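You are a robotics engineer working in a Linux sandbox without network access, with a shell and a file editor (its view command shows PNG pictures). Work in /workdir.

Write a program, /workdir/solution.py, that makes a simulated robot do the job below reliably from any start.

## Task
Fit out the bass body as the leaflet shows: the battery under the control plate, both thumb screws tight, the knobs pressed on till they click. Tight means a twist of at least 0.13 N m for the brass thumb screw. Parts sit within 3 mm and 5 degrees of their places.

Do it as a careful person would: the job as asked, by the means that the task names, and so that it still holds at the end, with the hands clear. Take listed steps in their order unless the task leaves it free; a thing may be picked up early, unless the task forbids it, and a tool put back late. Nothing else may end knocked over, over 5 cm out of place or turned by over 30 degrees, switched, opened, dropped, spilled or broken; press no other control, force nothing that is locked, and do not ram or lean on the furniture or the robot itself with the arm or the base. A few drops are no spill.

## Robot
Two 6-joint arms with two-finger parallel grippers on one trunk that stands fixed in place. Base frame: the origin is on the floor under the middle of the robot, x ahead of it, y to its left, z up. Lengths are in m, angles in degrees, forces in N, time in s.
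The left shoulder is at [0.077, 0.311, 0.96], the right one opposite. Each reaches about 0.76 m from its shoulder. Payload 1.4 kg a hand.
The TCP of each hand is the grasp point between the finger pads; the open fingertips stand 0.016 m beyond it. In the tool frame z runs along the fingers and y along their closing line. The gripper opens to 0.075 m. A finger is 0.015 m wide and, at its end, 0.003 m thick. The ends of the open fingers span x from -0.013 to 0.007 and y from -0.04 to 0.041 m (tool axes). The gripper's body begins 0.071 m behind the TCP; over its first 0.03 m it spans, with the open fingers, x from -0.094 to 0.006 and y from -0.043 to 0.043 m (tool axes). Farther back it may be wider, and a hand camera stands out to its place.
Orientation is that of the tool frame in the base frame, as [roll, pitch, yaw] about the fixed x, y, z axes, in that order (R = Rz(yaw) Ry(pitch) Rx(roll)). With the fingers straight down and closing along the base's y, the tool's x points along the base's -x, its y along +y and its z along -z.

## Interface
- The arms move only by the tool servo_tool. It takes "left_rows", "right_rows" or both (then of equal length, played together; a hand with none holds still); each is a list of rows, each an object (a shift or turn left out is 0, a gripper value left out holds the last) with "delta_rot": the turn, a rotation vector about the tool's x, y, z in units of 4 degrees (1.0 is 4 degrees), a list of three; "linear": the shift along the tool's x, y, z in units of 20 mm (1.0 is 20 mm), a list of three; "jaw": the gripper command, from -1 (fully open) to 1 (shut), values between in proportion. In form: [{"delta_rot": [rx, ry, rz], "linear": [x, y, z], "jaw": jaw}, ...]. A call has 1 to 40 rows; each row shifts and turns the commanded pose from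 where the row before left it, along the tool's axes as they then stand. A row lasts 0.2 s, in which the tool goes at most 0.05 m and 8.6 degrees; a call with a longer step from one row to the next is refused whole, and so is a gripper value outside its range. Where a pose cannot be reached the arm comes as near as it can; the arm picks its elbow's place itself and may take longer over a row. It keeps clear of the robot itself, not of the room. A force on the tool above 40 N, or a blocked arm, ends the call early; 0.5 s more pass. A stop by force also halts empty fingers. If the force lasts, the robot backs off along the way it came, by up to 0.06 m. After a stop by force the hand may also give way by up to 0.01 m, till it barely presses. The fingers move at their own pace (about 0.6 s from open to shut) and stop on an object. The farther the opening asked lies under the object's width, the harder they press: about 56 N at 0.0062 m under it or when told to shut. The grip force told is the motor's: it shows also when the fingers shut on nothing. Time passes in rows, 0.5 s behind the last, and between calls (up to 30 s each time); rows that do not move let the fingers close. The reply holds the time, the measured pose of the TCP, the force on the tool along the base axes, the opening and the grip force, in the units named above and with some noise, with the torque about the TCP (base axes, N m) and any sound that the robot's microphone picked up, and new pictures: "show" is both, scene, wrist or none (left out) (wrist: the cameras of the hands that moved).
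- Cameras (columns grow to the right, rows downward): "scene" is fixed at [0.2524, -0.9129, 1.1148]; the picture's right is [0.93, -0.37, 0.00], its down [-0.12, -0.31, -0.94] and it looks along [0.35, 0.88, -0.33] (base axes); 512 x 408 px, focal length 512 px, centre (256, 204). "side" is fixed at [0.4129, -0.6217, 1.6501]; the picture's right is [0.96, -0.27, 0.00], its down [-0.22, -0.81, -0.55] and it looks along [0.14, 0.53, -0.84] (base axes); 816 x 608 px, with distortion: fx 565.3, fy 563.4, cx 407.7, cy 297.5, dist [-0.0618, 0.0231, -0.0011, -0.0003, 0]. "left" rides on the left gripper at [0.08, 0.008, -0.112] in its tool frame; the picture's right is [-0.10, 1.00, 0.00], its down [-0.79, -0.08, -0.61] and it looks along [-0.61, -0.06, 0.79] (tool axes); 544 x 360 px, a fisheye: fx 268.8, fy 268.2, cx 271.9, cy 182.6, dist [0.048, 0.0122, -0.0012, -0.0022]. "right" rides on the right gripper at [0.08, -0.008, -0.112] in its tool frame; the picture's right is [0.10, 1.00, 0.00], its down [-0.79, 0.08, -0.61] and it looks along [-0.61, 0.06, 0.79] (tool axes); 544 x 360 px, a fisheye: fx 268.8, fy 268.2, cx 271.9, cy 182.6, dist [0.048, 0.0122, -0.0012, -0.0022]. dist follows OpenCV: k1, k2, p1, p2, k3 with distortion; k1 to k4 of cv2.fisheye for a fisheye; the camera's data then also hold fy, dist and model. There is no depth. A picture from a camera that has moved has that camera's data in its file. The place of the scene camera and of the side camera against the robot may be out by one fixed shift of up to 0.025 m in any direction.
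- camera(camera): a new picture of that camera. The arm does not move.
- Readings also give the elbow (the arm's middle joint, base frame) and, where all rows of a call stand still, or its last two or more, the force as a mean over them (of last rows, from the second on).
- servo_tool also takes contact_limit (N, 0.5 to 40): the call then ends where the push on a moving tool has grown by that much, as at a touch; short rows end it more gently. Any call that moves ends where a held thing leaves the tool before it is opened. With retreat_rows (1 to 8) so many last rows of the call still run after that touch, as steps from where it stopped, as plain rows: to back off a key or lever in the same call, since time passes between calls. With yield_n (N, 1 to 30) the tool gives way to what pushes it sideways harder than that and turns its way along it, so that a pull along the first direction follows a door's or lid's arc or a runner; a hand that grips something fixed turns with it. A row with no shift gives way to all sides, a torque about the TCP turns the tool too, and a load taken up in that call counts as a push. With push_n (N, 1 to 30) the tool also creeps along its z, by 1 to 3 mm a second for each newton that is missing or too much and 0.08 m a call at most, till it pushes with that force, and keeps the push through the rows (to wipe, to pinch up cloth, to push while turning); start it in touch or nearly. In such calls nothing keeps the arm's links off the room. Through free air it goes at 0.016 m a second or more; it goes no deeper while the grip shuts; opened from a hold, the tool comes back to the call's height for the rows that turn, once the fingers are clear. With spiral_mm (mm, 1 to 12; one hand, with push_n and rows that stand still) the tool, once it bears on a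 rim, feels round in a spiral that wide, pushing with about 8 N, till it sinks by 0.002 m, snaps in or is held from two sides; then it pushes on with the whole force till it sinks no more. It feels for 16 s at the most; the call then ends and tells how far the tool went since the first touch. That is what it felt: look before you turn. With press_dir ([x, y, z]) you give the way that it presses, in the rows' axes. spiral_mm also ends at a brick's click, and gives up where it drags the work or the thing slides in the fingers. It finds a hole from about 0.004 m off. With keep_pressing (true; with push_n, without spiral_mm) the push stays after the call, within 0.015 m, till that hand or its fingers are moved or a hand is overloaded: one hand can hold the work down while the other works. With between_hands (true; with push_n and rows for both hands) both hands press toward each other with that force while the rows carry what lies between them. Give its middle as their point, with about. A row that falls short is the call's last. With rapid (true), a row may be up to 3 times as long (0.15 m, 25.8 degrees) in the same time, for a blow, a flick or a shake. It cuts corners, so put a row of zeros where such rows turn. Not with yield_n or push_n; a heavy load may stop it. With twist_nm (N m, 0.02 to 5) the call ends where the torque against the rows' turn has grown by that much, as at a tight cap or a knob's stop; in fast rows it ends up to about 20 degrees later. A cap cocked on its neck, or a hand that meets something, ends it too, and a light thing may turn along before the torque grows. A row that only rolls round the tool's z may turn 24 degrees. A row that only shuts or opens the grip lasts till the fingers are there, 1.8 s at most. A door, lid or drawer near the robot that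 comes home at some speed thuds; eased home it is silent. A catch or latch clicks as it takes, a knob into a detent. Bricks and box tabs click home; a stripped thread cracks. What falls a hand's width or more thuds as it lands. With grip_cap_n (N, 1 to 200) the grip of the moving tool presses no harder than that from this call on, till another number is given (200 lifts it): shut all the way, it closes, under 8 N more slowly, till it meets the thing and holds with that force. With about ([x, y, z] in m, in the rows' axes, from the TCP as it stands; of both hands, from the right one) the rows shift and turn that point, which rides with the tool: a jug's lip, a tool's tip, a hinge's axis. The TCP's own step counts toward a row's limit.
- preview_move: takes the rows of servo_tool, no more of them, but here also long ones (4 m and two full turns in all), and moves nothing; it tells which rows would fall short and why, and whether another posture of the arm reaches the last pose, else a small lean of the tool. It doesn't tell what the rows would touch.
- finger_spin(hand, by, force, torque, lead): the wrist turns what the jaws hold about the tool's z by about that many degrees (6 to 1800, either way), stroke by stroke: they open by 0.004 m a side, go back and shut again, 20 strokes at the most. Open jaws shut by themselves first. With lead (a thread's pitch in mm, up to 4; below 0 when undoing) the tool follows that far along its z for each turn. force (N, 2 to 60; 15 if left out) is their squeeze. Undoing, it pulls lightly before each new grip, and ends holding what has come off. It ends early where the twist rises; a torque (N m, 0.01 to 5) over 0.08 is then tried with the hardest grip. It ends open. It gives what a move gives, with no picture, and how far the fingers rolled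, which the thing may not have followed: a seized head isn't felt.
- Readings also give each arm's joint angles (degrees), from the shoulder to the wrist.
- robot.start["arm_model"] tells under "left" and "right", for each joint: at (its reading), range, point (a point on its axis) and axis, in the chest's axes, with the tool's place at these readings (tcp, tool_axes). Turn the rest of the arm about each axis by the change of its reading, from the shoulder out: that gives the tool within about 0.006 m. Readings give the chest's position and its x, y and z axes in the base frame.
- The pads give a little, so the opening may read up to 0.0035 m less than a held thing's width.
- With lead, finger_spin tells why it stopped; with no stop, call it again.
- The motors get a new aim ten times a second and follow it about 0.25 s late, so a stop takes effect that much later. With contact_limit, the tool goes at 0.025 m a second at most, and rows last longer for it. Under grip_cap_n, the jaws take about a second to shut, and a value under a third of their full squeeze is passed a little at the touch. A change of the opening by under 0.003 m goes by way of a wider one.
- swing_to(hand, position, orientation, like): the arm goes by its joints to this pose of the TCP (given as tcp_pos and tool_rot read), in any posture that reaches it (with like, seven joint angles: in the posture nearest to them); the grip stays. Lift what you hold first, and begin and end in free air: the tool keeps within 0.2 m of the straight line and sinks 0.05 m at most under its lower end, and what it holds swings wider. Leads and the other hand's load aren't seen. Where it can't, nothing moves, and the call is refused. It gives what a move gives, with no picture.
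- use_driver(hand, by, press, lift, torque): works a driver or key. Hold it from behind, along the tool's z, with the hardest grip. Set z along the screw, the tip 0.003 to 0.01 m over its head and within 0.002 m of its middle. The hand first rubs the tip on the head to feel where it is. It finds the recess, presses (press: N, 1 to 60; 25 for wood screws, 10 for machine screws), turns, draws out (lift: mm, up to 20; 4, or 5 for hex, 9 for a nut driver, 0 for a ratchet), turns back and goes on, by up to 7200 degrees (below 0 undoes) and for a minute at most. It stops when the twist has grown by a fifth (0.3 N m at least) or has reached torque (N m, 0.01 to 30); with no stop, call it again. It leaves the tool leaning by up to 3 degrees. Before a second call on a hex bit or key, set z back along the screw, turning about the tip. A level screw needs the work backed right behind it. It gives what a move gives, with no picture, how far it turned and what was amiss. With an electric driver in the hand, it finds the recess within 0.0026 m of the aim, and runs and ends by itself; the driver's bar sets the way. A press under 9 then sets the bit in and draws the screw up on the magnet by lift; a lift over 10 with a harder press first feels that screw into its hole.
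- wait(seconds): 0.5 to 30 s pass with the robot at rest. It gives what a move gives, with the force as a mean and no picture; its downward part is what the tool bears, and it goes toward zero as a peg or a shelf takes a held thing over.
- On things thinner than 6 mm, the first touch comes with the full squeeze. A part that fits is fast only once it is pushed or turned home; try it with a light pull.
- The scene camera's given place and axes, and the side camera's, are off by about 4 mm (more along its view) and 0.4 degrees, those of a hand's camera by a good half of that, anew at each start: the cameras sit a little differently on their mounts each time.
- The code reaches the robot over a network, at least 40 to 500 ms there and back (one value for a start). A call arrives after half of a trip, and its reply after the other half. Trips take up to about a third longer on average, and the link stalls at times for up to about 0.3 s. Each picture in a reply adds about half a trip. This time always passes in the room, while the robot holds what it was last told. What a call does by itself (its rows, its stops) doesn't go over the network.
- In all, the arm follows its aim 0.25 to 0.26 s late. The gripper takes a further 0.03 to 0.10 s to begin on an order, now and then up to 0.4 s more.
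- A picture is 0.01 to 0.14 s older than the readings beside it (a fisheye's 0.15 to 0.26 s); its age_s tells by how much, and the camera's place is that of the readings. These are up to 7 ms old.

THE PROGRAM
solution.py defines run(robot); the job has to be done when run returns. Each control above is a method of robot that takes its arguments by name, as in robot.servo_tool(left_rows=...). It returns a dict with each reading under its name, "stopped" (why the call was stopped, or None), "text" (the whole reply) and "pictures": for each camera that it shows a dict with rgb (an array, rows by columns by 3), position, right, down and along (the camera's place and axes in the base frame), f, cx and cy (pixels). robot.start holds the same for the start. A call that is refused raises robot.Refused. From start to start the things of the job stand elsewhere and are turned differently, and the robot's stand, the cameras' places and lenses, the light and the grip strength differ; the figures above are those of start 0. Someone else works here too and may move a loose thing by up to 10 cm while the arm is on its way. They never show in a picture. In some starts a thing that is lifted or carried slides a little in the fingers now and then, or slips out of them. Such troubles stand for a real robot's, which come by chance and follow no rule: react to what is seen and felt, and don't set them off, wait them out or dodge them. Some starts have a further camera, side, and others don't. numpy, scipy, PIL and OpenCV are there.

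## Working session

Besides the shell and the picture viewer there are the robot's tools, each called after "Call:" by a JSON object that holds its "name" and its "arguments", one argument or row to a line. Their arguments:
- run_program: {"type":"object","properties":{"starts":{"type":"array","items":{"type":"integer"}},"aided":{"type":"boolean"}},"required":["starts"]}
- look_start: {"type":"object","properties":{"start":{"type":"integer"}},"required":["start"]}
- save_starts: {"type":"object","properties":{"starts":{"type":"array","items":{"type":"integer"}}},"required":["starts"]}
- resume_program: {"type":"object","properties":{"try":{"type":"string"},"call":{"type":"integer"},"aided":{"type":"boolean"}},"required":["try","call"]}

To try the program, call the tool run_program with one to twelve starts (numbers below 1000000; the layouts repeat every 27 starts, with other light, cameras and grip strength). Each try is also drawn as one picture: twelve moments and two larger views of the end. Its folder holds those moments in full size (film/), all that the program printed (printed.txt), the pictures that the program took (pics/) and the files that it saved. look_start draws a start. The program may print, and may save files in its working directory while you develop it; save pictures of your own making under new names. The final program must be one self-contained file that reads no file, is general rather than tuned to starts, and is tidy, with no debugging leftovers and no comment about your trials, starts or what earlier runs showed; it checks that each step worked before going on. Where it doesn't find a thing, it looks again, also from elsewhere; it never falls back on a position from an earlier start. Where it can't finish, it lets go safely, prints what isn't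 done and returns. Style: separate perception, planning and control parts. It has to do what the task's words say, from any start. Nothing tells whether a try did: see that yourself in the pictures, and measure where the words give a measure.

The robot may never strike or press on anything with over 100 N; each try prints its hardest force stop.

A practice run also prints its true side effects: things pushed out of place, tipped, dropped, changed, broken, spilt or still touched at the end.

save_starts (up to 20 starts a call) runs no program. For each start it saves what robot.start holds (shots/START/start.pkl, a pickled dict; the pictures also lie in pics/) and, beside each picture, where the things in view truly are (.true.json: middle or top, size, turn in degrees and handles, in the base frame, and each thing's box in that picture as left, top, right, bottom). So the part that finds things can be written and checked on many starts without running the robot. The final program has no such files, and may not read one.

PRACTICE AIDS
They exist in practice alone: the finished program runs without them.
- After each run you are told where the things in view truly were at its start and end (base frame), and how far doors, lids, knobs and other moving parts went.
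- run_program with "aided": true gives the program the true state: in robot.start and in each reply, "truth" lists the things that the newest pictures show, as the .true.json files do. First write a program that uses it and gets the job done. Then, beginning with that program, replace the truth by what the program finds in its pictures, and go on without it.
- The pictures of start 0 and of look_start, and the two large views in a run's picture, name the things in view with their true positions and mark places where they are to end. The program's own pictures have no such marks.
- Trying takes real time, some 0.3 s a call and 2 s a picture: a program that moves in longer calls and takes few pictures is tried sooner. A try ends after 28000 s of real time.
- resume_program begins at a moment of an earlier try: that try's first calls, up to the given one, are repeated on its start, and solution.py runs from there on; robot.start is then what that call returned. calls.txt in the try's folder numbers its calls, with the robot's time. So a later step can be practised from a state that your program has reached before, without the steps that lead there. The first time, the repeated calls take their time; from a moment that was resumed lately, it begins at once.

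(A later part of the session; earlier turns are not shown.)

```bash
cd /workdir; ls; wc -l src/*
```

```text
__pycache__
build.py
dev
e.py
ed.py
pics
plan.sh
pp
runs
shots
solution.py
src
src_015
src_017
src_019
src_021
start0
tr.py
tt
v
    17 src/00_head.py
    84 src/10_geometry.py
    73 src/15_shapes.py
    79 src/17_parts.py
   112 src/20_arm_model.py
   154 src/30_vision.py
   223 src/35_calibration.py
   239 src/40_parts_seen.py
   195 src/45_world.py
   371 src/50_planning.py
   143 src/60_control.py
   243 src/65_skills.py
   214 src/70_job.py
  2147 total
```

```bash
cd /workdir; cat src/50_planning.py
```

```text
# ======================================================================================================
# Planning
# ======================================================================================================

FINGERTIPS = MM * np.array([0.0, 0.0, 8.0])        # the point of the tool's frame that holds a part
PICK_SPARE, RELEASE_SPARE = 0.009, 0.006           # how much wider than the part the fingers must be able to open
APPROACH = 0.025                                   # from how high the fingers come straight down
SCREW_GAP, STROKE_LIFT, STROKE_STEP = 0.034, 0.014, 7


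def hand_pose(point, heading, tilt):
    """The tool with its fingertips at a point, the fingers leaning from straight down toward a heading."""
    return shift(*point) @ turn(Z, heading) @ turn(Y, -tilt) @ FINGERS_DOWN @ shift(*-FINGERTIPS)


def raised(pose, height):
    return shift(z=height) @ pose


def turned_by(tool, part, degrees):
    """The tool's poses when it is turned about a part's z."""
    return part @ turn(Z, degrees) @ invert(part) @ tool


def outline_points(loops, spacing):
    return np.vstack([np.vstack([loop, trace(loop, spacing, 1)[:, :3]]) for loop in loops])


def combinations(*ranges):
    return (grid.ravel() for grid in np.meshgrid(*ranges))


def lowest(costs):
    return np.unravel_index(np.argmin(costs), costs.shape)


class Hand:
    """Points on the outside of the gripper, its camera and the wrist, in the tool's frame.  The fingers' tips are
    there a second time, where they will be once they have shut on a part."""
    BACK = MM * np.array([(7.5, 22, -51), (7.5, 6.5, -13), (7.5, 2.5, 13), (5, 2.5, 16), (-7, 2.5, 16),
                          (-22, 3, -7), (-50, 6, -48), (-92, 22, -49)])
    TIP = np.array([point for point in outline_points([BACK], 0.003) if point[2] > -0.008])
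    EDGE = np.vstack([TIP] + [point for point in outline_points([BACK], 0.009) if point[2] <= -0.008])
    FINGERS = np.vstack(both_fingers(np.vstack([EDGE, EDGE * (1, 0, 1), TIP * (1, 0, 1) - 4 * MM * Y]), 0))
    HOUSING = outline_points([oblong(108, 96, z, -44) for z in (-68, -105)] + [oblong(70, 12, -122, 45)]
                             + [oblong(28, 48, -114, 86), oblong(40, 48, -137, 97)]
                             + [oblong(72, 72, z, -44) for z in (-150, -200, -250)], 0.02)
    POINTS = np.vstack([FINGERS, HOUSING])
    SPREAD = np.outer(np.repeat([0.5, -0.5, 0], [len(FINGERS) // 2] * 2 + [len(HOUSING)]), Y)
    TIPS = np.flatnonzero((POINTS[:, 2] > -0.005) & (dot(POINTS, SPREAD) >= 0))

    @classmethod
    def points(cls, gaps):
        return cls.POINTS + np.multiply.outer(gaps, cls.SPREAD)


class Grasps:
    """The ways to hold a kind of part, each with a width and a cost.  poses[way, twin] is the tool's pose in the
    part's frame; the twins of one way are alike by the part's symmetry.  An upturned screw is held by its shank."""

    def __init__(self, kind):
        table = [(shift(*(MM * np.array(point))) @ turn(Z, heading + side) @ turn(Y, face)
                  @ hand_pose((kind.hold_height + higher) * MM * Z, 0, tilt),
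                  width * MM, 0.15 * higher ** 2 + norm(np.array(point[:2])) / 15 + abs(tilt) / 60 + bool(face))
                 for point, heading, width in kind.holds for side in range(0, kind.period or 180, 180)
                 for face in range(0, 360 if kind.rests else 1, 90) for higher in (0, 2, 4)
                 for tilt in range(-42, 55, 6)]
        if kind is SCREW:
            table += [(UPSIDE_DOWN @ hand_pose(MM * (1.5 * np.sign(tilt) * X + 11 * Z), 0, tilt), 4 * MM, 1.5)
                      for tilt in (-48, -42, -36, -30, 42, 48, 54)]
        poses, self.widths, self.costs = (np.array(column) for column in zip(*table))
        self.poses = turn(Z, np.arange(0, 360, kind.period or 10)) @ poses[:, None]


GRASPS = {kind: Grasps(kind) for kind in KINDS}


@dataclass
class Transfer:
    """One hand takes a part by a grasp and brings it to a target pose: a seat, or a place to take it anew.
    In a pinch the part may turn as the fingers shut, and so be narrower than width."""
    hand: str
    grasp: np.ndarray
    width: float
    target: np.ndarray
    seat: int = None
    pinch: bool = False


@dataclass
class Push:
    """One hand sets its shut fingers down at a tool pose, aims lower by press, and draws them along a way."""
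    hand: str
    tool: np.ndarray
    way: np.ndarray
    press: float


class Pecks:
    """Where to try next to lower a part into its seat, and whether it has gone in.

    The height at which it comes to stand is known only to a few millimetres, but differences are exact.  So a try that
    leaves doubt is followed by others farther out, and is repeated once one of those has stood clearly higher."""

    def __init__(self, kind):
        self.entry, self.tries = kind.entry * MM, []

    def is_low(self, height):
        highest = max(height for height, _ in self.tries)
        return height < np.clip(highest - 0.6 * self.entry, 0.35 * self.entry, 0.8 * self.entry)

    def went_in(self, offset, miss):
        """miss: where the tool stands, from its aim.  A part that is far aside hasn't gone in, however low it is."""
        height = miss[2] if norm((offset + miss)[:2]) < 5 * MM else max(miss[2], self.entry)
        self.tries.append((height, offset))
        return self.is_low(height)

    def offsets(self):
        for number in range(8):
            yield apply(turn(Z, 137.5 * number), X) * 1.1 * MM * np.sqrt(max(number - 1, 0))
            height, offset = min(self.tries, key=lambda tried: tried[0])
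            if self.is_low(height):
                yield offset


class Planner:
    """Chooses poses and routes for the hands among the known things, less some parts and plus imagined ones."""

    REGRASP_COST = 2.5
    CROWDING = (8 * MM, 0.7), (4 * MM, 0.8), (2 * MM, np.inf)       # what it costs to have something this near

    def __init__(self, world, *without, imagined=()):
        self.world, self.widened = world, {}
        self.heights = world.heights([part for part in (*world.parts, *imagined) if part not in without])

    def is_clear(self, points, beside, below):
        """Whether each set of points keeps these distances from what is beside it and what is below it."""
        if beside not in self.widened:
            self.widened[beside] = cv2.dilate(self.heights, disc(round(beside / World.MAP.cell)))
        over_things = points[..., 2] - World.MAP.look_up(self.widened[beside], points) > below
        at_slab = points[..., 0] < SLAB_HIGH[0] + beside
        at_slab[at_slab] = np.maximum(SLAB_LOW - points[at_slab], points[at_slab] - SLAB_HIGH).max(-1) < beside
        return (over_things & ~at_slab).all(-1)

    def strain(self, hand, tools, gaps):
        """What each tool pose costs for being near a joint's end, an obstacle or a pose at which something went
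        wrong; infinite where it can't be had."""
        model = self.world.models[hand]
        margins = np.minimum(*(model.margin(model.rough_joints(raised(tools, height))) + allowance
                               for height, allowance in ((0, 0), (APPROACH, 3))))
        costs = np.where(margins > 2, 3 * np.maximum(1 - margins / 20, 0) ** 2, np.inf)
        able = np.isfinite(costs)
        numbers, points = np.flatnonzero(able), apply(tools[able], Hand.points(np.broadcast_to(gaps, able.shape)[able]))
        for distance, cost in self.CROWDING:
            crowded = ~self.is_clear(points, distance, 1.4 * MM)
            numbers, points = numbers[crowded], points[crowded]
            costs.flat[numbers] += cost
        for pose in self.world.mishaps:
            offsets = norm((tools - pose).swapaxes(-1, -2))
            costs += 3 * np.exp(-norm(offsets / (0.5, 0.5, 0.5, 0.06)) ** 2)
        return costs

    def opening(self, hand, tool, width):
        """A generous gap for the fingers around a part, as far as there is room."""
        gaps = np.minimum(width + np.array([0.024, 0.018, 0.013, PICK_SPARE, RELEASE_SPARE]), FULL_GAP)
        costs = self.strain(hand, np.tile(tool, (len(gaps), 1, 1)), gaps) + (0, 0.2, 0.6, 1.5, 3)
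        return gaps[np.argmin(costs) if np.isfinite(costs.min()) else -1]

    def grasp_costs(self, kind, pose, spare):
        """For a part at a pose: the strain of each grasp, by hand, way and twin."""
        grasps = GRASPS[kind]
        return np.array([self.strain(hand, pose @ grasps.poses, grasps.widths[:, None] + spare) for hand in HANDS])

    def seat_cost(self, kind, seat):
        """The least that it costs to hold a part in a seat."""
        costs = self.grasp_costs(kind, self.world.seat_pose(kind, seat), RELEASE_SPARE)
        return (2 * costs.min(2) + GRASPS[kind].costs).min()

    def free_spots(self, kind):
        """Roomy points of bare, level ground at several distances from each arm and between the arms, and a map of
        the room there is at each cell."""
        on_body = np.abs(self.heights - BODY_TOP) < MM
        near = self.world.work_area() & (World.MAP.xy[..., 0] > SLAB_HIGH[0] + 0.035)
        level = cv2.morphologyEx(self.heights, cv2.MORPH_GRADIENT, disc(1)) < MM
        room = World.MAP.cell * cv2.distanceTransform(np.uint8(level & (self.world.bare & near | on_body)), cv2.DIST_L2, 5)
        merit = np.minimum(room, kind.radius + 0.035) - (room < 0.018)
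        spans = [model.span(World.MAP.xy) for model in self.world.models.values()]
        merits = [merit - on_body - 0.7 * np.abs(span - wanted) - 0.02 * np.abs(World.MAP.xy[..., 1])
                  for span in spans for wanted in (0.3, 0.38, 0.46, 0.54, 0.6)]
        merits += [merit - 0.1 * sum(np.abs(span - wanted) for span in spans) for wanted in (0.4, 0.55)]
        cells = sorted({lowest(-merit) for merit in merits})
        return [np.r_[World.MAP.xy[cell], self.heights[cell]] for cell in cells], room

    def resting_places(self, kind, rests, step=20, whole_turn=False):
        spots, room = self.free_spots(kind)
        footprint = np.vstack([kind.corners * share for share in (0.3, 0.65, 1.0)])
        poses = np.reshape([shift(*spot) @ pose for spot in spots for rest in rests
                            for pose in kind.resting(rest, step, whole_turn)], (-1, 4, 4))
        return poses[World.MAP.look_up(room, apply(poses, footprint)).min(1) > 0.008]

    def transfer(self, part, seat):
        """The first transfer of the cheapest chain that brings a part to a seat, or None if there is no chain."""
        kind, grasps, targets = part.kind, GRASPS[part.kind], [self.world.seat_pose(part.kind, seat)]
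        take = self.grasp_costs(kind, part.pose, PICK_SPARE)
        put = [2 * self.grasp_costs(kind, targets[0], RELEASE_SPARE).min(2)]
        if not np.isfinite(take.min() + put[0].min()):
            return None
        drop = 4 * MM * (kind is SCREW and tilt_of(part.pose) > 150)     # the fingers stand out beyond a held shank
        for rests, good_enough in (((), 0.7), ((UPRIGHT,), 12), (kind.rests, np.inf)):
            for place in raised(self.resting_places(kind, rests), drop):
                risk = 2 * (kind is SCREW and tilt_of(place) < 1) + (place[2, 3] > BODY_TOP)
                targets.append(place)
                put.append(self.grasp_costs(kind, place, PICK_SPARE).min(2) + risk)
            onward = self.chain_costs(np.array(put), grasps.costs)
            totals = take + onward.min(0)[..., None]
            self.cost = totals.min()
            if totals.min() < onward[0].min() + self.REGRASP_COST + good_enough:
                hand, way, twin = lowest(totals)
                best = np.argmin(onward[:, hand, way])
                end_twin = np.argmin(self.grasp_costs(kind, targets[best], RELEASE_SPARE)[hand, way])
                target = targets[best] @ grasps.poses[way, end_twin] @ invert(grasps.poses[way, twin])
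                return Transfer(HANDS[hand], grasps.poses[way, twin], grasps.widths[way], target, None if best else seat)
        return None

    def chain_costs(self, put, holding):
        """By target, hand and way: what it costs to put a part there and to bring it on to the first target."""
        onward = put + holding
        onward[1:] = np.inf
        for _ in range(4):
            again = self.REGRASP_COST + (put + onward.min(0)).min((1, 2), keepdims=True)
            onward[1:] = (put + holding + again)[1:]
        return onward

    def pinch(self, part, hand):
        """For a part that no grasp suits: a transfer to a handier place with the fingers askew, or None."""
        model, middle, top = self.world.models[hand], part.pieces[0].mean(0), part.pieces[0][:, 2].max()
        count, random, size = 80000, np.random.default_rng(len(self.world.mishaps)), part.kind.radius + 0.008
        headings, tilts, rolls = random.uniform((-90, -40, -45), (90, 70, 45), (count, 3)).T
        tools = hand_pose(middle, model.bearing(middle) + headings, tilts) @ turn(Z, rolls)
        tools[:, :3, 3] += random.uniform((-size, -size, 0), (size, size, top - middle[2] + 0.003), (count, 3))
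        tools = tools[model.margin(model.rough_joints(tools)) > 2]

        def depth(gap):
            points = apply(invert(part.pose) @ tools, Hand.points(gap)[Hand.TIPS])
            return np.minimum(points - part.kind.pieces[0].min(0), part.kind.pieces[0].max(0) - points).min(-1).max(-1)

        tools = tools[depth(0.0) > 3 * MM][:4000]
        gaps = np.arange(0.032, FULL_GAP, 0.007)
        costs = np.array([np.where(depth(gap) < -3.5 * MM, self.strain(hand, tools, gap), np.inf) for gap in gaps])
        tips, along = apply(tools, [FINGERTIPS]), unit(np.cross(tools[:, None, :3, 1], Z))
        swung_into = World.MAP.look_up(self.heights, tips + along * np.linspace(-size, size, 15)[:, None]).max(1)
        costs += 0.03 / depth(0.0) + 6 * np.abs(tools[:, 2, 1]) + 30 * gaps[:, None]
        costs += 60 * norm((tips[:, 0] - middle)[:, :2]) + 1.5 * (swung_into > part.pieces[0][:, 2].min() + 3 * MM)
        for _ in range(5 * np.isfinite(costs).any()):
            gap, best = lowest(costs)
            grasp = invert(part.pose) @ tools[best]
            place = self.place_for(hand, part, grasp, gaps[gap])
            if place is not None and np.isfinite(costs[gap, best]):
                return Transfer(hand, grasp, gaps[gap] - PICK_SPARE, place, pinch=True)
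            costs[:, best] = np.inf
        return None

    def push(self, point, way, press):
        """The best push with the fingers' lowest end at a point, or None."""
        headings, tilts, rolls = combinations(range(-90, 91, 10), range(-40, 76, 5), range(-105, 106, 15))
        tools, costs = [], []
        for hand, model in self.world.models.items():
            poses = hand_pose(point, model.bearing(point) + headings, tilts) @ turn(Z, rolls)
            tips = apply(poses, Hand.points(0.0)[Hand.TIPS])
            poses[:, :3, 3] += point - tips.mean(1, where=tips[..., 2:] < tips[..., 2:].min(1, keepdims=True) + MM)
            tools.append(poses)
            start, end, leaving = (self.strain(hand, shift(*share * way) @ raised(poses, height), 0.0)
                                   for share, height in ((0, 3 * MM), (1, 3 * MM), (1.2, APPROACH)))
            costs.append(start + np.minimum(end, 8) + leaving + np.abs(tilts) / 20)
        hand, best = lowest(np.array(costs))
        return Push(HANDS[hand], tools[hand][best], way, press) if np.isfinite(costs[hand][best]) else None

    def drag(self, part, hand):
        """For a part at the end of an arm's reach: a push, hooked over its far edge, that draws it nearer; or None."""
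        model, piece = self.world.models[hand], part.pieces[0]
        top = np.r_[piece.mean(0)[:2], piece[:, 2].max()]
        if model.span(top) < 0.675:
            return None
        angles, corners = np.arange(-45, 46, 15), apply(part.pose, 1.3 * part.kind.corners)
        ways = turn(Z, model.bearing(top) + angles)[:, None, :3, 0] * -np.arange(0.004, 0.09, 0.004)[:, None]
        ground = World.MAP.look_up(self.heights, ways[..., None, :] + corners).max(-1)
        free = np.cumprod(ground < World.MAP.look_up(self.heights, top) + MM, 1)
        gains = free * norm(ways) * np.cos(np.radians(angles))[:, None] ** 2
        way = ways[lowest(-gains)]
        faces = ConvexHull(piece - piece.mean(0)).equations
        edge = 1 / np.max(faces[:, :3] @ unit(way) / faces[:, 3])
        pushes = (self.push(top - (edge + beyond * MM) * unit(way), way, 0.016) for beyond in (5, 1, -3))
        return next(filter(None, pushes), None) if gains.max() > 0.015 else None

    def slide(self, distance):
        """A push in one of its pockets that slides the body so far along its own x, or None."""
        pose = self.world.body.pose
        way = (distance + np.sign(distance) * POCKET_PLAY) * pose[:3, 0]
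        return self.push(apply(pose, PULL_POINT if distance > 0 else PUSH_POINT), way, 0.01)

    def place_for(self, hand, part, grasp, gap):
        """Where a hand can set down a part that it holds by a grasp, in the way that it lay before; or None."""
        rest = max((UPRIGHT, *part.kind.rests), key=lambda rest: rest[2] @ part.pose[2])
        places = self.resting_places(part.kind, [rest], 10, whole_turn=True)
        costs = self.strain(hand, places @ grasp, gap) + 3 * (places[:, 2, 3] > BODY_TOP)
        costs += 8 * np.abs(self.world.models[hand].span(places[:, :3, 3]) - 0.42)
        return places[np.argmin(costs)] if np.isfinite(costs).any() else None

    def stroke(self, hand, point):
        """The tool's poses through as long a clockwise stroke about an upright screw as the arm can make."""
        headings, strokes = self.world.models[hand].bearing(point) + np.arange(105, -106, -STROKE_STEP), []
        for tilt in range(-12, 55, 6):
            poses = hand_pose(point, headings, tilt)
            able = np.all([self.strain(hand, raised(poses, lift), SCREW_GAP) < 3 for lift in (0, STROKE_LIFT)], 0)
            runs = [list(run) for can, run in itertools.groupby(range(len(poses)), able.__getitem__) if can]
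            strokes += [(STROKE_STEP * len(run) - 2 * abs(tilt), poses[run]) for run in runs if len(run) > 3]
        return max(strokes, key=lambda stroke: stroke[0], default=(0, None))[1]

    def viewpoint(self, hand, point, distance, roll=0.0, tilt=-15.0):
        """A tool pose from which the camera has a point in the open upper half of its picture, from farther than the
        distance only if it can't get so near."""
        rolls, tilts, farther = combinations(np.arange(-105, 106, 15), np.arange(-45, 66, 5), (0, 0.025, 0.05, 0.08))
        spots = self.world.mounts[hand][:3, 3] + np.outer(distance + farther, unit(np.array([-0.3, 0, 1])))
        tools = hand_pose(point, self.world.models[hand].bearing(point) + rolls, tilts)
        tools[:, :3, 3] += (tools[:, :3, :3] @ (FINGERTIPS - spots)[..., None])[..., 0]
        costs = self.strain(hand, tools, FULL_GAP) + np.abs(rolls - roll) / 60 + np.abs(tilts - tilt) / 15 + 150 * farther
        costs += 100 * ~self.is_clear(apply(tools, Hand.points(FULL_GAP)), 0.018, 0.02)
        return tools[np.argmin(costs)] if costs.min() < 100 else None

    def lifted(self, hand, pose, points, height):
        """A tool pose raised to a height, with its points clear of the slab, and leaning outward or inward as far as
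        the joints need for that."""
        model, pose = self.world.models[hand], raised(pose, max(0.0, height - pose[2, 3]))
        x, _, z = apply(pose, points).T
        pose = shift(np.max(SLAB_HIGH[0] + 0.022 - x[z < SLAB_HIGH[2] + 0.02], initial=0)) @ pose
        axis = unit(np.cross(pose[:3, 3] - model.foot[:3, 3], Z))
        leans = np.array(sorted(range(-30, 41), key=abs))
        poses = nudge(pose, np.outer(np.radians(leans), np.r_[0, 0, 0, axis]))
        return poses[np.argmax(np.minimum(model.margin(model.rough_joints(poses)), 4))]

    def route(self, hand, start, goal, load=()):
        """The two poses, over the start and over the goal, between which the joints can swing evenly."""
        model, points = self.world.models[hand], np.vstack([Hand.points(FULL_GAP), Hand.points(0.0), *load])
        for floor in np.arange(TABLE, 1.0, 0.01):
            ends = np.array([self.lifted(hand, pose, points, floor) for pose in (start, goal)])
            swept = apply(model.true_pose(np.linspace(*model.joints_for(ends), 30)), points)
            if swept[..., 2].min() > TABLE + 0.05 and self.is_clear(swept, 0.018, 0.022).all():
                break
        return ends


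def pull_needed(world):
    """How far the body must slide along its own x for all its seats to be in easy reach."""
    seats = np.array([world.seat_pose(kind, seat)[:3, 3] for kind in KINDS for seat in range(len(kind.seats))])
    farthest = np.min([model.span(seats) for model in world.models.values()], 0).max()
    return -np.sign(world.body.pose[0, 0]) * (farthest - 0.57) * (farthest > 0.66)


def next_seat(world, kind):
    """The seat to fill now.  In thought all are filled, and the handiest part is taken out until one is left."""
    seats = world.free_seats(kind)

    def cost(seat):
        others = [Part(kind, world.seat_pose(kind, other)) for other in seats if other != seat]
        return Planner(world, *world.loose(kind), imagined=others).seat_cost(kind, seat)

    while len(seats) > 1:
        seats.remove(min(reversed(seats), key=cost))
    return seats[0]
```

```bash
cd /workdir; cat src/65_skills.py; cat src/70_job.py
```

```text
# ======================================================================================================
# Control: handling the parts
# ======================================================================================================

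class Worker(Arm):
    """An arm with the skills that the job needs.  Each raises a Setback if it finds that it hasn't worked."""

    GENTLE_GRIP, FIRM_GRIP, FULL_GRIP = 6, 46, 200      # N
    EMPTY = 0.45 * MM       # the most that the gap reads with nothing in it
    RUBBING = 1.7           # N on a part that feels for its seat
    TIGHT = 0.16            # N m on a thumb screw
    HARDEST_PUSH = 16       # N

    def park(self):
        side = np.sign(self.model.foot[1, 3])
        place = hand_pose((0.3, 0.5 * side, 0.93), 40 * side, 10)
        if gap_between(self.pose, place)[0] > 0.04:
            self.travel(place)

    def look_at(self, point, distance, roll=0.0, tilt=-15.0):
        """A view of a point, or None if the camera can't get there."""
        tool = Planner(self.world).viewpoint(self.hand, np.array(point), distance, roll, tilt)
        if tool is None:
            return None
        with self.heading_for(tool):
            self.travel(tool, FULL_GAP)
        return self.look()

    @contextlib.contextmanager
    def heading_for(self, tool):
        """Lets later plans shun a tool pose if something goes wrong on the way to it or at it."""
        try:
            yield
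        except Setback:
            self.world.mishaps.append(tool)
            raise

    def pick(self, part, transfer):
        gap = Planner(self.world, part).opening(self.hand, part.pose @ transfer.grasp, transfer.width)
        with self.heading_for(part.pose @ transfer.grasp):
            self.travel(raised(part.pose @ transfer.grasp, APPROACH), gap)
            if not self.world.confirm(part, self.look()):
                raise Setback("it is no longer where it was")
            try:
                self.part, self.hold = part, self.take_hold(part, transfer)
            except Setback:
                self.stay(gap)
                raise
        self.world.parts.remove(part)
        if transfer.pinch:
            self.stay(0.0, grip_cap_n=self.FULL_GRIP)
            self.world.doubt_fixtures()

    def take_hold(self, part, transfer):
        """Lowers the fingers round a part, shuts them and lifts it.  Returned is its likely pose in the tool's frame."""
        missing = self.descend(part.pose @ transfer.grasp, APPROACH, 2 * MM, rounds=3)
        if norm(missing[:3]) > 5 * MM:
            raise Setback("the fingers didn't get down beside it")
        self.stay(0.0, grip_cap_n=self.GENTLE_GRIP)
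        planned = invert(transfer.grasp)
        hold = nudge(planned, twist_between(planned, invert(self.pose) @ part.pose) * (1, 0, 1, 0, 1, 0))
        if not transfer.pinch:
            self.stay(0.0, grip_cap_n=self.FULL_GRIP)
        holds = transfer.pinch or transfer.width - 4.5 * MM < self.gap < max(transfer.width + 1.5 * MM, 13 * MM)
        if not (holds and self.lift_off()):
            raise Setback("the fingers didn't get hold of it")
        return hold

    def lift_off(self):
        """Lifts the shut fingers a little, and returns whether they have come free with something between them."""
        start = self.pose
        if self.move(raised(start, APPROACH))[2] > APPROACH - 3 * MM:
            self.move(start)
            return False
        return self.gap > self.EMPTY

    def check_grip(self):
        if self.gap < self.EMPTY:
            raise Setback("it has slipped out of the fingers")

    def release(self):
        """Opens the fingers and draws them up from the part, which then belongs to the world again."""
        part, part.pose = self.part, self.pose @ self.hold
        self.move(self.pose)
        self.stay(Planner(self.world).opening(self.hand, raised(self.pose, 2 * MM), self.gap + 1.5 * MM))
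        self.part = None
        self.world.parts.append(part)
        self.move(raised(self.pose, APPROACH + 5 * MM))

    def set_down(self, place):
        part, goal = self.part, place @ invert(self.hold)
        with self.heading_for(goal):
            self.travel(raised(goal, APPROACH))
        self.check_grip()
        self.descend(raised(goal, 4 * MM), APPROACH - 4 * MM, 3 * MM, rounds=1)
        self.move(raised(goal, -3 * MM), speed=0.02)
        self.release()
        part.pose = make_pose(place[:3, :3], (*part.pose[:2, 3], place[2, 3]))

    def push(self, push):
        """Makes a push, and returns the level way that the fingertips have gone."""
        with self.heading_for(push.tool):
            self.travel(raised(push.tool, APPROACH), 0.0)
            self.look()
            self.descend(raised(push.tool, 3 * MM), APPROACH, 2 * MM)
            self.world.doubt_fixtures()
            with contextlib.suppress(Setback):      # a push that is stopped has still gone a part of its way
                self.draw_along(raised(push.tool, -push.press), push.way)
            gone = apply(self.pose, FINGERTIPS) - apply(push.tool, FINGERTIPS)
            self.trim = np.zeros(6)
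            self.move(shift(*gone - 3 * MM * unit(push.way)) @ raised(push.tool, 5 * MM))
            self.move(raised(self.pose, APPROACH + 5 * MM))
        return gone * (1, 1, 0)

    def draw_along(self, start, way):
        """Goes along a level way against a load, pushing the harder the longer the tool trails."""
        force = np.zeros(3)
        for share in np.r_[np.linspace(0, 1, 2 + int(norm(way) / 0.012)), np.ones(8)]:
            goal = shift(*share * way) @ start
            self.press(goal, force)
            missing = (goal - self.pose)[:3, 3] * (1, 1, 0)
            if share == 1 and missing @ unit(way) < 5 * MM:
                return
            force = force + 80 * missing
            force = unit(force) * min(norm(force), self.HARDEST_PUSH)

    def sight_hold(self, expected):
        """Measures the held part's pose in the fingers.  Returned is the pose to expect next, which is another one
        only if the part has slid."""
        view, tool = self.look(), self.pose
        self.check_grip()
        if self.world.body.missing:
            raise Setback("the body isn't where it was")
        self.world.sight_plate(view)
        freedoms = [leeway_in_hand(tool, *spreads) for spreads in ((1, 0.7), (3, 0.7), (3, 5))]
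        pose, slid = better_fit(self.part.kind, tool @ expected, [view], *freedoms)
        self.hold = invert(tool) @ pose
        return self.hold if slid else expected

    def insert(self, transfer):
        """Lowers the held part into its seat, trying ever farther round the middle until it goes in."""
        part, kind, expected, pecks = self.part, self.part.kind, self.hold, Pecks(self.part.kind)
        in_seat = invert(self.world.seat_pose(kind, transfer.seat)) @ transfer.target
        clear = (kind.entry + 3.5) * MM
        hover = max(clear + 0.016, BODY_TOP + 0.015 - apply(transfer.target, kind.corners)[:, 2].min())
        with self.heading_for(transfer.target @ transfer.grasp):
            self.travel(raised(transfer.target @ invert(self.hold), hover))
            for offset in pecks.offsets():
                expected = self.sight_hold(expected)
                goal = shift(*offset) @ self.world.seat_pose(kind, transfer.seat) @ in_seat @ invert(self.hold)
                self.descend(raised(goal, clear), hover - clear, 0.9 * MM, above=3 * MM)
                self.clicked = False
                if any(pecks.went_in(offset, miss) or self.clicked for miss in self.feel_about(goal, kind.entry * MM)):
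                    break
                self.move(raised(goal, hover + 4 * MM))
            else:
                raise Setback("it doesn't go into its seat")
        self.press_home(goal, until_click=kind is KNOB)
        self.release()
        if kind is not KNOB and not self.world.confirm_seat(part, transfer.seat, self.look()):
            raise Setback("it doesn't sit in its seat")
        if kind is SCREW:
            self.tighten(part)
        part.seat = transfer.seat

    def bear_down(self, goal, force, path=STANDSTILL):
        """Presses down over a pose, at the height at which the tool stands, and returns where it then is from the pose."""
        self.press(raised(goal, (self.pose - goal)[2, 3]), -force * Z, path)
        return (self.pose - goal)[:3, 3]

    def feel_about(self, goal, entry):
        """Comes down on the rim that lies by entry above a pose, and then, while it stands there, rubs round in growing
        circles, of which the joints' friction passes on only a part.  Gives where the tool is after each of these."""
        self.move(raised(goal, entry - 6 * MM), speed=0.016)
        for path in [STANDSTILL] + [circle(diameter)[::2] for diameter in (9, 13, 17, 20)]:
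            yield (miss := self.bear_down(goal, self.RUBBING, path))
            if norm(miss[:2]) > 5 * MM or miss[2] > entry + 4.5 * MM:
                return

    def press_home(self, goal, until_click):
        for force in (4, 7, 11, 16):
            self.bear_down(goal, force)
            if not until_click or self.clicked:
                return
        raise Setback("it doesn't click")

    def tighten(self, screw):
        """Runs a thumb screw down until it is tight.  If the fingers lose its head, they look for it and go on."""
        self.world.doubt_fixtures()
        for _ in range(5):
            try:
                if self.run_down(screw):
                    return
                break
            except Setback as setback:
                print(f"{SCREW.name}: {setback}")
            self.world.mishaps.append(self.pose)
            self.stay(SCREW_GAP)
            view = self.look_at(screw.pose[:3, 3], 0.18)
            if view and not self.world.confirm(screw, view):
                break
        raise Setback("it doesn't come tight")

    def run_down(self, screw):
        """Turns a thumb screw stroke by stroke, and returns whether it has come tight.  The pads then slip on its head,
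        which limits the twist.  A first stroke in the air tells what the joints' friction adds to the reading."""
        stroke = Planner(self.world, screw).stroke(self.hand, screw.pose[:3, 3] + 7 * MM * Z)
        if stroke is None:
            raise Setback("the hand can't turn it")
        over, tight = raised(stroke, STROKE_LIFT + 4 * MM), 0
        self.travel(over[0], SCREW_GAP)
        idle = np.mean(list(self.twists_along(over)))
        for _ in range(0, 6500, STROKE_STEP * (len(stroke) - 1)):
            self.follow(over[::-1])
            self.grip_head(stroke[0])
            for twist in self.twists_along(raised(stroke, -3 * MM)):
                tight = tight + 1 if twist > idle + self.TIGHT else 0
                if tight == 3:
                    break
            with contextlib.suppress(Setback):      # wound up by the twist, the wrist may be told short of its pose
                self.stay(SCREW_GAP)
            self.move(min(over, key=lambda pose: gap_between(pose, self.pose)[1]))
            if tight == 3:
                return True
        return False

    def twists_along(self, stroke):
        """Follows a stroke in short legs, and gives the torque about the vertical after each."""
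        for leg in np.array_split(stroke[1:], round(len(stroke) / 3.4)):
            self.follow(leg)
            yield self.reply[f"{self.hand}_wrist_torque"][2]

    def grip_head(self, tool):
        for _ in range(3):
            self.descend(tool, STROKE_LIFT, 2.5 * MM, above=2.5 * MM)
            self.stay(0.0, grip_cap_n=self.FIRM_GRIP)
            if abs(self.gap - 0.019) < 3 * MM:
                return
            self.stay(SCREW_GAP)
            self.move(raised(tool, STROKE_LIFT + 4 * MM))
        raise Setback("the fingers don't find its head")


# ======================================================================================================
# The job
# ======================================================================================================

class Lost(Exception):
    """A thing without which the job can't go on isn't to be found."""


class Job:
    # For the left hand: the point looked at, from the work area's middle; the camera's distance; its roll and tilt.
    SURVEY = [((-0.08, 0.0), 0.33, 0, 0), ((-0.11, 0.0), 0.25, -50, 0), ((-0.03, 0.15), 0.25, 40, 20),
              ((-0.03, 0.3), 0.3, 0, -15), ((-0.18, 0.3), 0.26, 60, -20), ((-0.23, 0.2), 0.27, 0, -15),
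              ((0.16, 0.25), 0.27, 10, 25), ((0.04, 0.3), 0.25, -30, 25), ((-0.13, 0.45), 0.28, -40, -15)]
    NEEDS = {PLATE: BATTERY, SCREW: PLATE, KNOB: PLATE}
    SETBACKS_ALLOWED = 11       # for one seat

    def __init__(self, robot):
        self.world = World(robot.start)
        self.workers = {hand: Worker(robot, self.world, hand) for hand in HANDS}
        self.last_seen = {}

    def worker(self, hand):
        """A hand's worker, with the other arm out of its way."""
        for other in self.workers.values():
            if other.hand != hand:
                other.park()
        return self.workers[hand]

    def nearest_hand(self, point):
        return min(HANDS, key=lambda hand: self.world.models[hand].span(point))

    def scan(self, hand, point, distance, roll, tilt, side):
        """Looks at a point of the table and notes the parts about it."""
        try:
            view = self.worker(hand).look_at((*point, TABLE + 0.02), distance, roll, tilt)
        except Setback as setback:
            print(f"a look was left out: {setback}")
            return
        if view and self.world.trays[hand].found:
            self.world.notice([view], side)

    def find_body(self, hand):
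        """Looks down from high up for as long as the body is missing, and returns whether it has been found."""
        for offset in itertools.product((-0.11, -0.17, -0.03), (-0.05, -0.14, 0.05)):
            if self.world.body.missing:
                self.scan(hand, self.world.middle[:2] + offset, 0.33, 0, 0, hand)
        return not self.world.body.missing

    def survey(self, hand):
        """Finds the body and the hand's tray, calibrates the arm against them, and notes the parts."""
        sign = 1 if hand == "left" else -1
        self.find_body(hand)
        for offset in ((0, 0), (0.07, -0.07), (-0.07, 0.07)):
            for point, distance, roll, tilt in self.SURVEY:
                place = self.world.middle[:2] + np.add(point, offset) * (1, sign)
                self.scan(hand, place, distance, sign * roll, tilt, hand)
            if self.find_body(hand) and self.world.trays[hand].found:
                return
        raise Lost(f"the {'body' if self.world.body.missing else hand + ' tray'} isn't to be found")

    def search(self, kind):
        """Looks over the table, from where such a part was last seen outward, until one turns up."""
        origin = self.last_seen.get(kind, self.world.trays[kind.side].pose)[:3, 3]
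        points = self.world.middle + [(x, y, 0) for x in (-0.24, -0.05, 0.14) for y in np.arange(-0.48, 0.5, 0.16)]
        points = [origin] + sorted(points, key=lambda point: norm(point - origin))
        for roll, side in ((30, kind.side), (-50, None), (70, None)):
            for point in points:
                if self.world.loose(kind):
                    return
                if side in (None, self.nearest_hand(point)):
                    self.scan(self.nearest_hand(point), point[:2], 0.26 if side else 0.2, roll, -15, side)

    def inspect(self, part):
        """Looks at a part closely from two sides, and returns it as it is found."""
        point, kind = part.pose[:3, 3], part.kind
        self.last_seen[kind] = part.pose
        worker = self.worker(self.nearest_hand(point))
        worker.take_aim()
        turn_about = 25 * np.sin(2.0 * len(self.world.mishaps))
        views = [view for roll, tilt in ((-25, -15), (20, 25))
                 if (view := worker.look_at(point, 0.175 + 0.5 * kind.radius, roll + turn_about, tilt))]
        self.world.parts.remove(part)
        side = kind.side if worker.hand == kind.side and point[2] < BODY_TOP else None
        for first in range(len(views)):
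            self.world.notice(views[first:] + views[:first], side, [part])
        for found in self.world.loose(kind):
            if norm(found.pose[:3, 3] - point) < kind.radius + 0.01:
                if kind is not PLATE:
                    found.pose, _ = better_fit(kind, found.pose, views, leeway(1, 0.5, 0.5, 2), leeway(2, 3, 9, 3))
                return found
        self.world.mishaps.append(worker.pose)
        raise Setback("it isn't where it was seen")

    def make_room(self, part, seat):
        """Takes away the nearest other loose part, if one lies beside the seat that a part is meant for."""
        point = self.world.seat_pose(part.kind, seat)[:3, 3]
        others = {other: norm(other.pose[:3, 3] - point) for other in self.world.parts
                  if other.seat is None and other is not part and self.world.is_on_body(other)}
        if others:
            other, hand = self.inspect(min(others, key=others.get)), self.nearest_hand(point)
            if transfer := Planner(self.world, other).pinch(other, hand):
                self.worker(hand).pick(other, transfer)
                self.worker(hand).set_down(transfer.target)

    def bring_home(self, part, seat):
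        """Brings a part to a seat, setting it down on the way where it needs another grasp."""
        for _ in range(8):
            planner, hand = Planner(self.world, part), self.nearest_hand(part.pose[:3, 3])
            if np.isinf(planner.seat_cost(part.kind, seat)):
                self.make_room(part, seat)
                raise Setback("no grasp suits its seat")
            transfer = planner.transfer(part, seat)
            if not transfer and (drag := planner.drag(part, hand)):
                part.pose = shift(*self.worker(drag.hand).push(drag)) @ part.pose
                part = self.inspect(part)
                continue
            transfer = transfer or planner.pinch(part, hand)
            if not transfer:
                part.score -= 1
                raise Setback("no grasp brings it to its seat")
            worker = self.worker(transfer.hand)
            self.last_seen[part.kind] = part.pose
            worker.pick(part, transfer)
            if transfer.seat is not None:
                return worker.insert(transfer)
            worker.set_down(transfer.target)
            if transfer.pinch or part.kind is SCREW:
                part = self.inspect(part)
        raise Setback("it needs too many grasps")

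    def let_go(self):
        """After a setback: sets down what a hand still holds, and frees the fingers."""
        for worker in self.workers.values():
            if worker.part and worker.gap < worker.EMPTY:
                self.last_seen[worker.part.kind], worker.part = worker.pose, None
            for _ in range(3):
                if worker.part:
                    place = Planner(self.world).place_for(worker.hand, worker.part, invert(worker.hold), worker.gap + PICK_SPARE)
                    with contextlib.suppress(Setback):
                        worker.set_down(worker.part.pose if place is None else place)

    def fit_one(self, kind):
        """Fills the next seat.  A part that lies on the body is taken first, and one that couldn't be grasped last.
        Else far parts go to far seats, since the hand must lean alike at both."""
        seat, seats, model = next_seat(self.world, kind), self.world.free_seats(kind), self.world.models[kind.side]
        parts = sorted(self.world.loose(kind), key=lambda part: -part.score)[:len(seats)]
        parts.sort(key=lambda part: -model.span(part.pose[:3, 3]))
        part = min(parts, key=lambda part: (-min(part.score, 0), not self.world.is_on_body(part),
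                                            abs(parts.index(part) - seats.index(seat))))
        self.bring_home(self.inspect(part), seat)

    def fit_all(self, kind):
        setbacks = 0
        while self.world.free_seats(kind) and setbacks < self.SETBACKS_ALLOWED:
            self.search(kind)
            if not self.world.loose(kind):
                print(f"{kind.name}: none is to be found")
                return
            try:
                self.fit_one(kind)
                print(f"{kind.name}: fitted")
                setbacks = 0
            except Setback as setback:
                print(f"{kind.name}: {setback}")
                setbacks += 1
                self.let_go()
                if setbacks % 3 == 0 or self.world.body.missing:
                    self.survey(kind.side)

    def slide_body(self, goal):
        """Slides the body along its own x until it is abreast of a point, and returns whether it got there."""
        for attempts_left in reversed(range(5)):
            distance = apply(invert(self.world.body.pose), goal)[0]
            push = attempts_left and abs(distance) > 0.02 and Planner(self.world).slide(distance)
            if not push:
                return abs(distance) < 0.03
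            try:
                gone = self.worker(push.hand).push(push)
                with self.world.body_moving():
                    self.world.body.place[:2] += max(norm(gone) - POCKET_PLAY, 0) * unit(gone)[:2]
            except Setback as setback:
                print(f"body: {setback}")
            self.world.calibration.loosen(self.world.body, (3 * MM, 3 * MM, 1.5))
            for roll in (0, -30, 30):
                self.scan(push.hand, apply(self.world.body.pose, 0.04 * X)[:2], 0.3, roll, 0, push.hand)
            if self.world.body.missing:
                self.survey(push.hand)

    def run(self):
        for hand in HANDS[::-1]:
            self.survey(hand)
        origin = self.world.body.pose
        self.slide_body(apply(origin, pull_needed(self.world) * X))
        for kind in KINDS:
            if kind not in self.NEEDS or not self.world.free_seats(self.NEEDS[kind]):
                self.fit_all(kind)
        if not self.slide_body(origin[:3, 3]):
            print("NOT DONE: the body isn't back in its place")


def run(robot):
    job = Job(robot)
    try:
        job.run()
    except (Lost, robot.Refused) as reason:
        print(f"The work ends early: {reason}")
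        job.let_go()
    missing = [f"{len(seats)} x {kind.name}" for kind in KINDS if (seats := job.world.free_seats(kind))]
    print("NOT DONE: " + ", ".join(missing) if missing else "All parts are fitted.")
    for worker in job.workers.values():
        with contextlib.suppress(Setback):
            worker.park()
```

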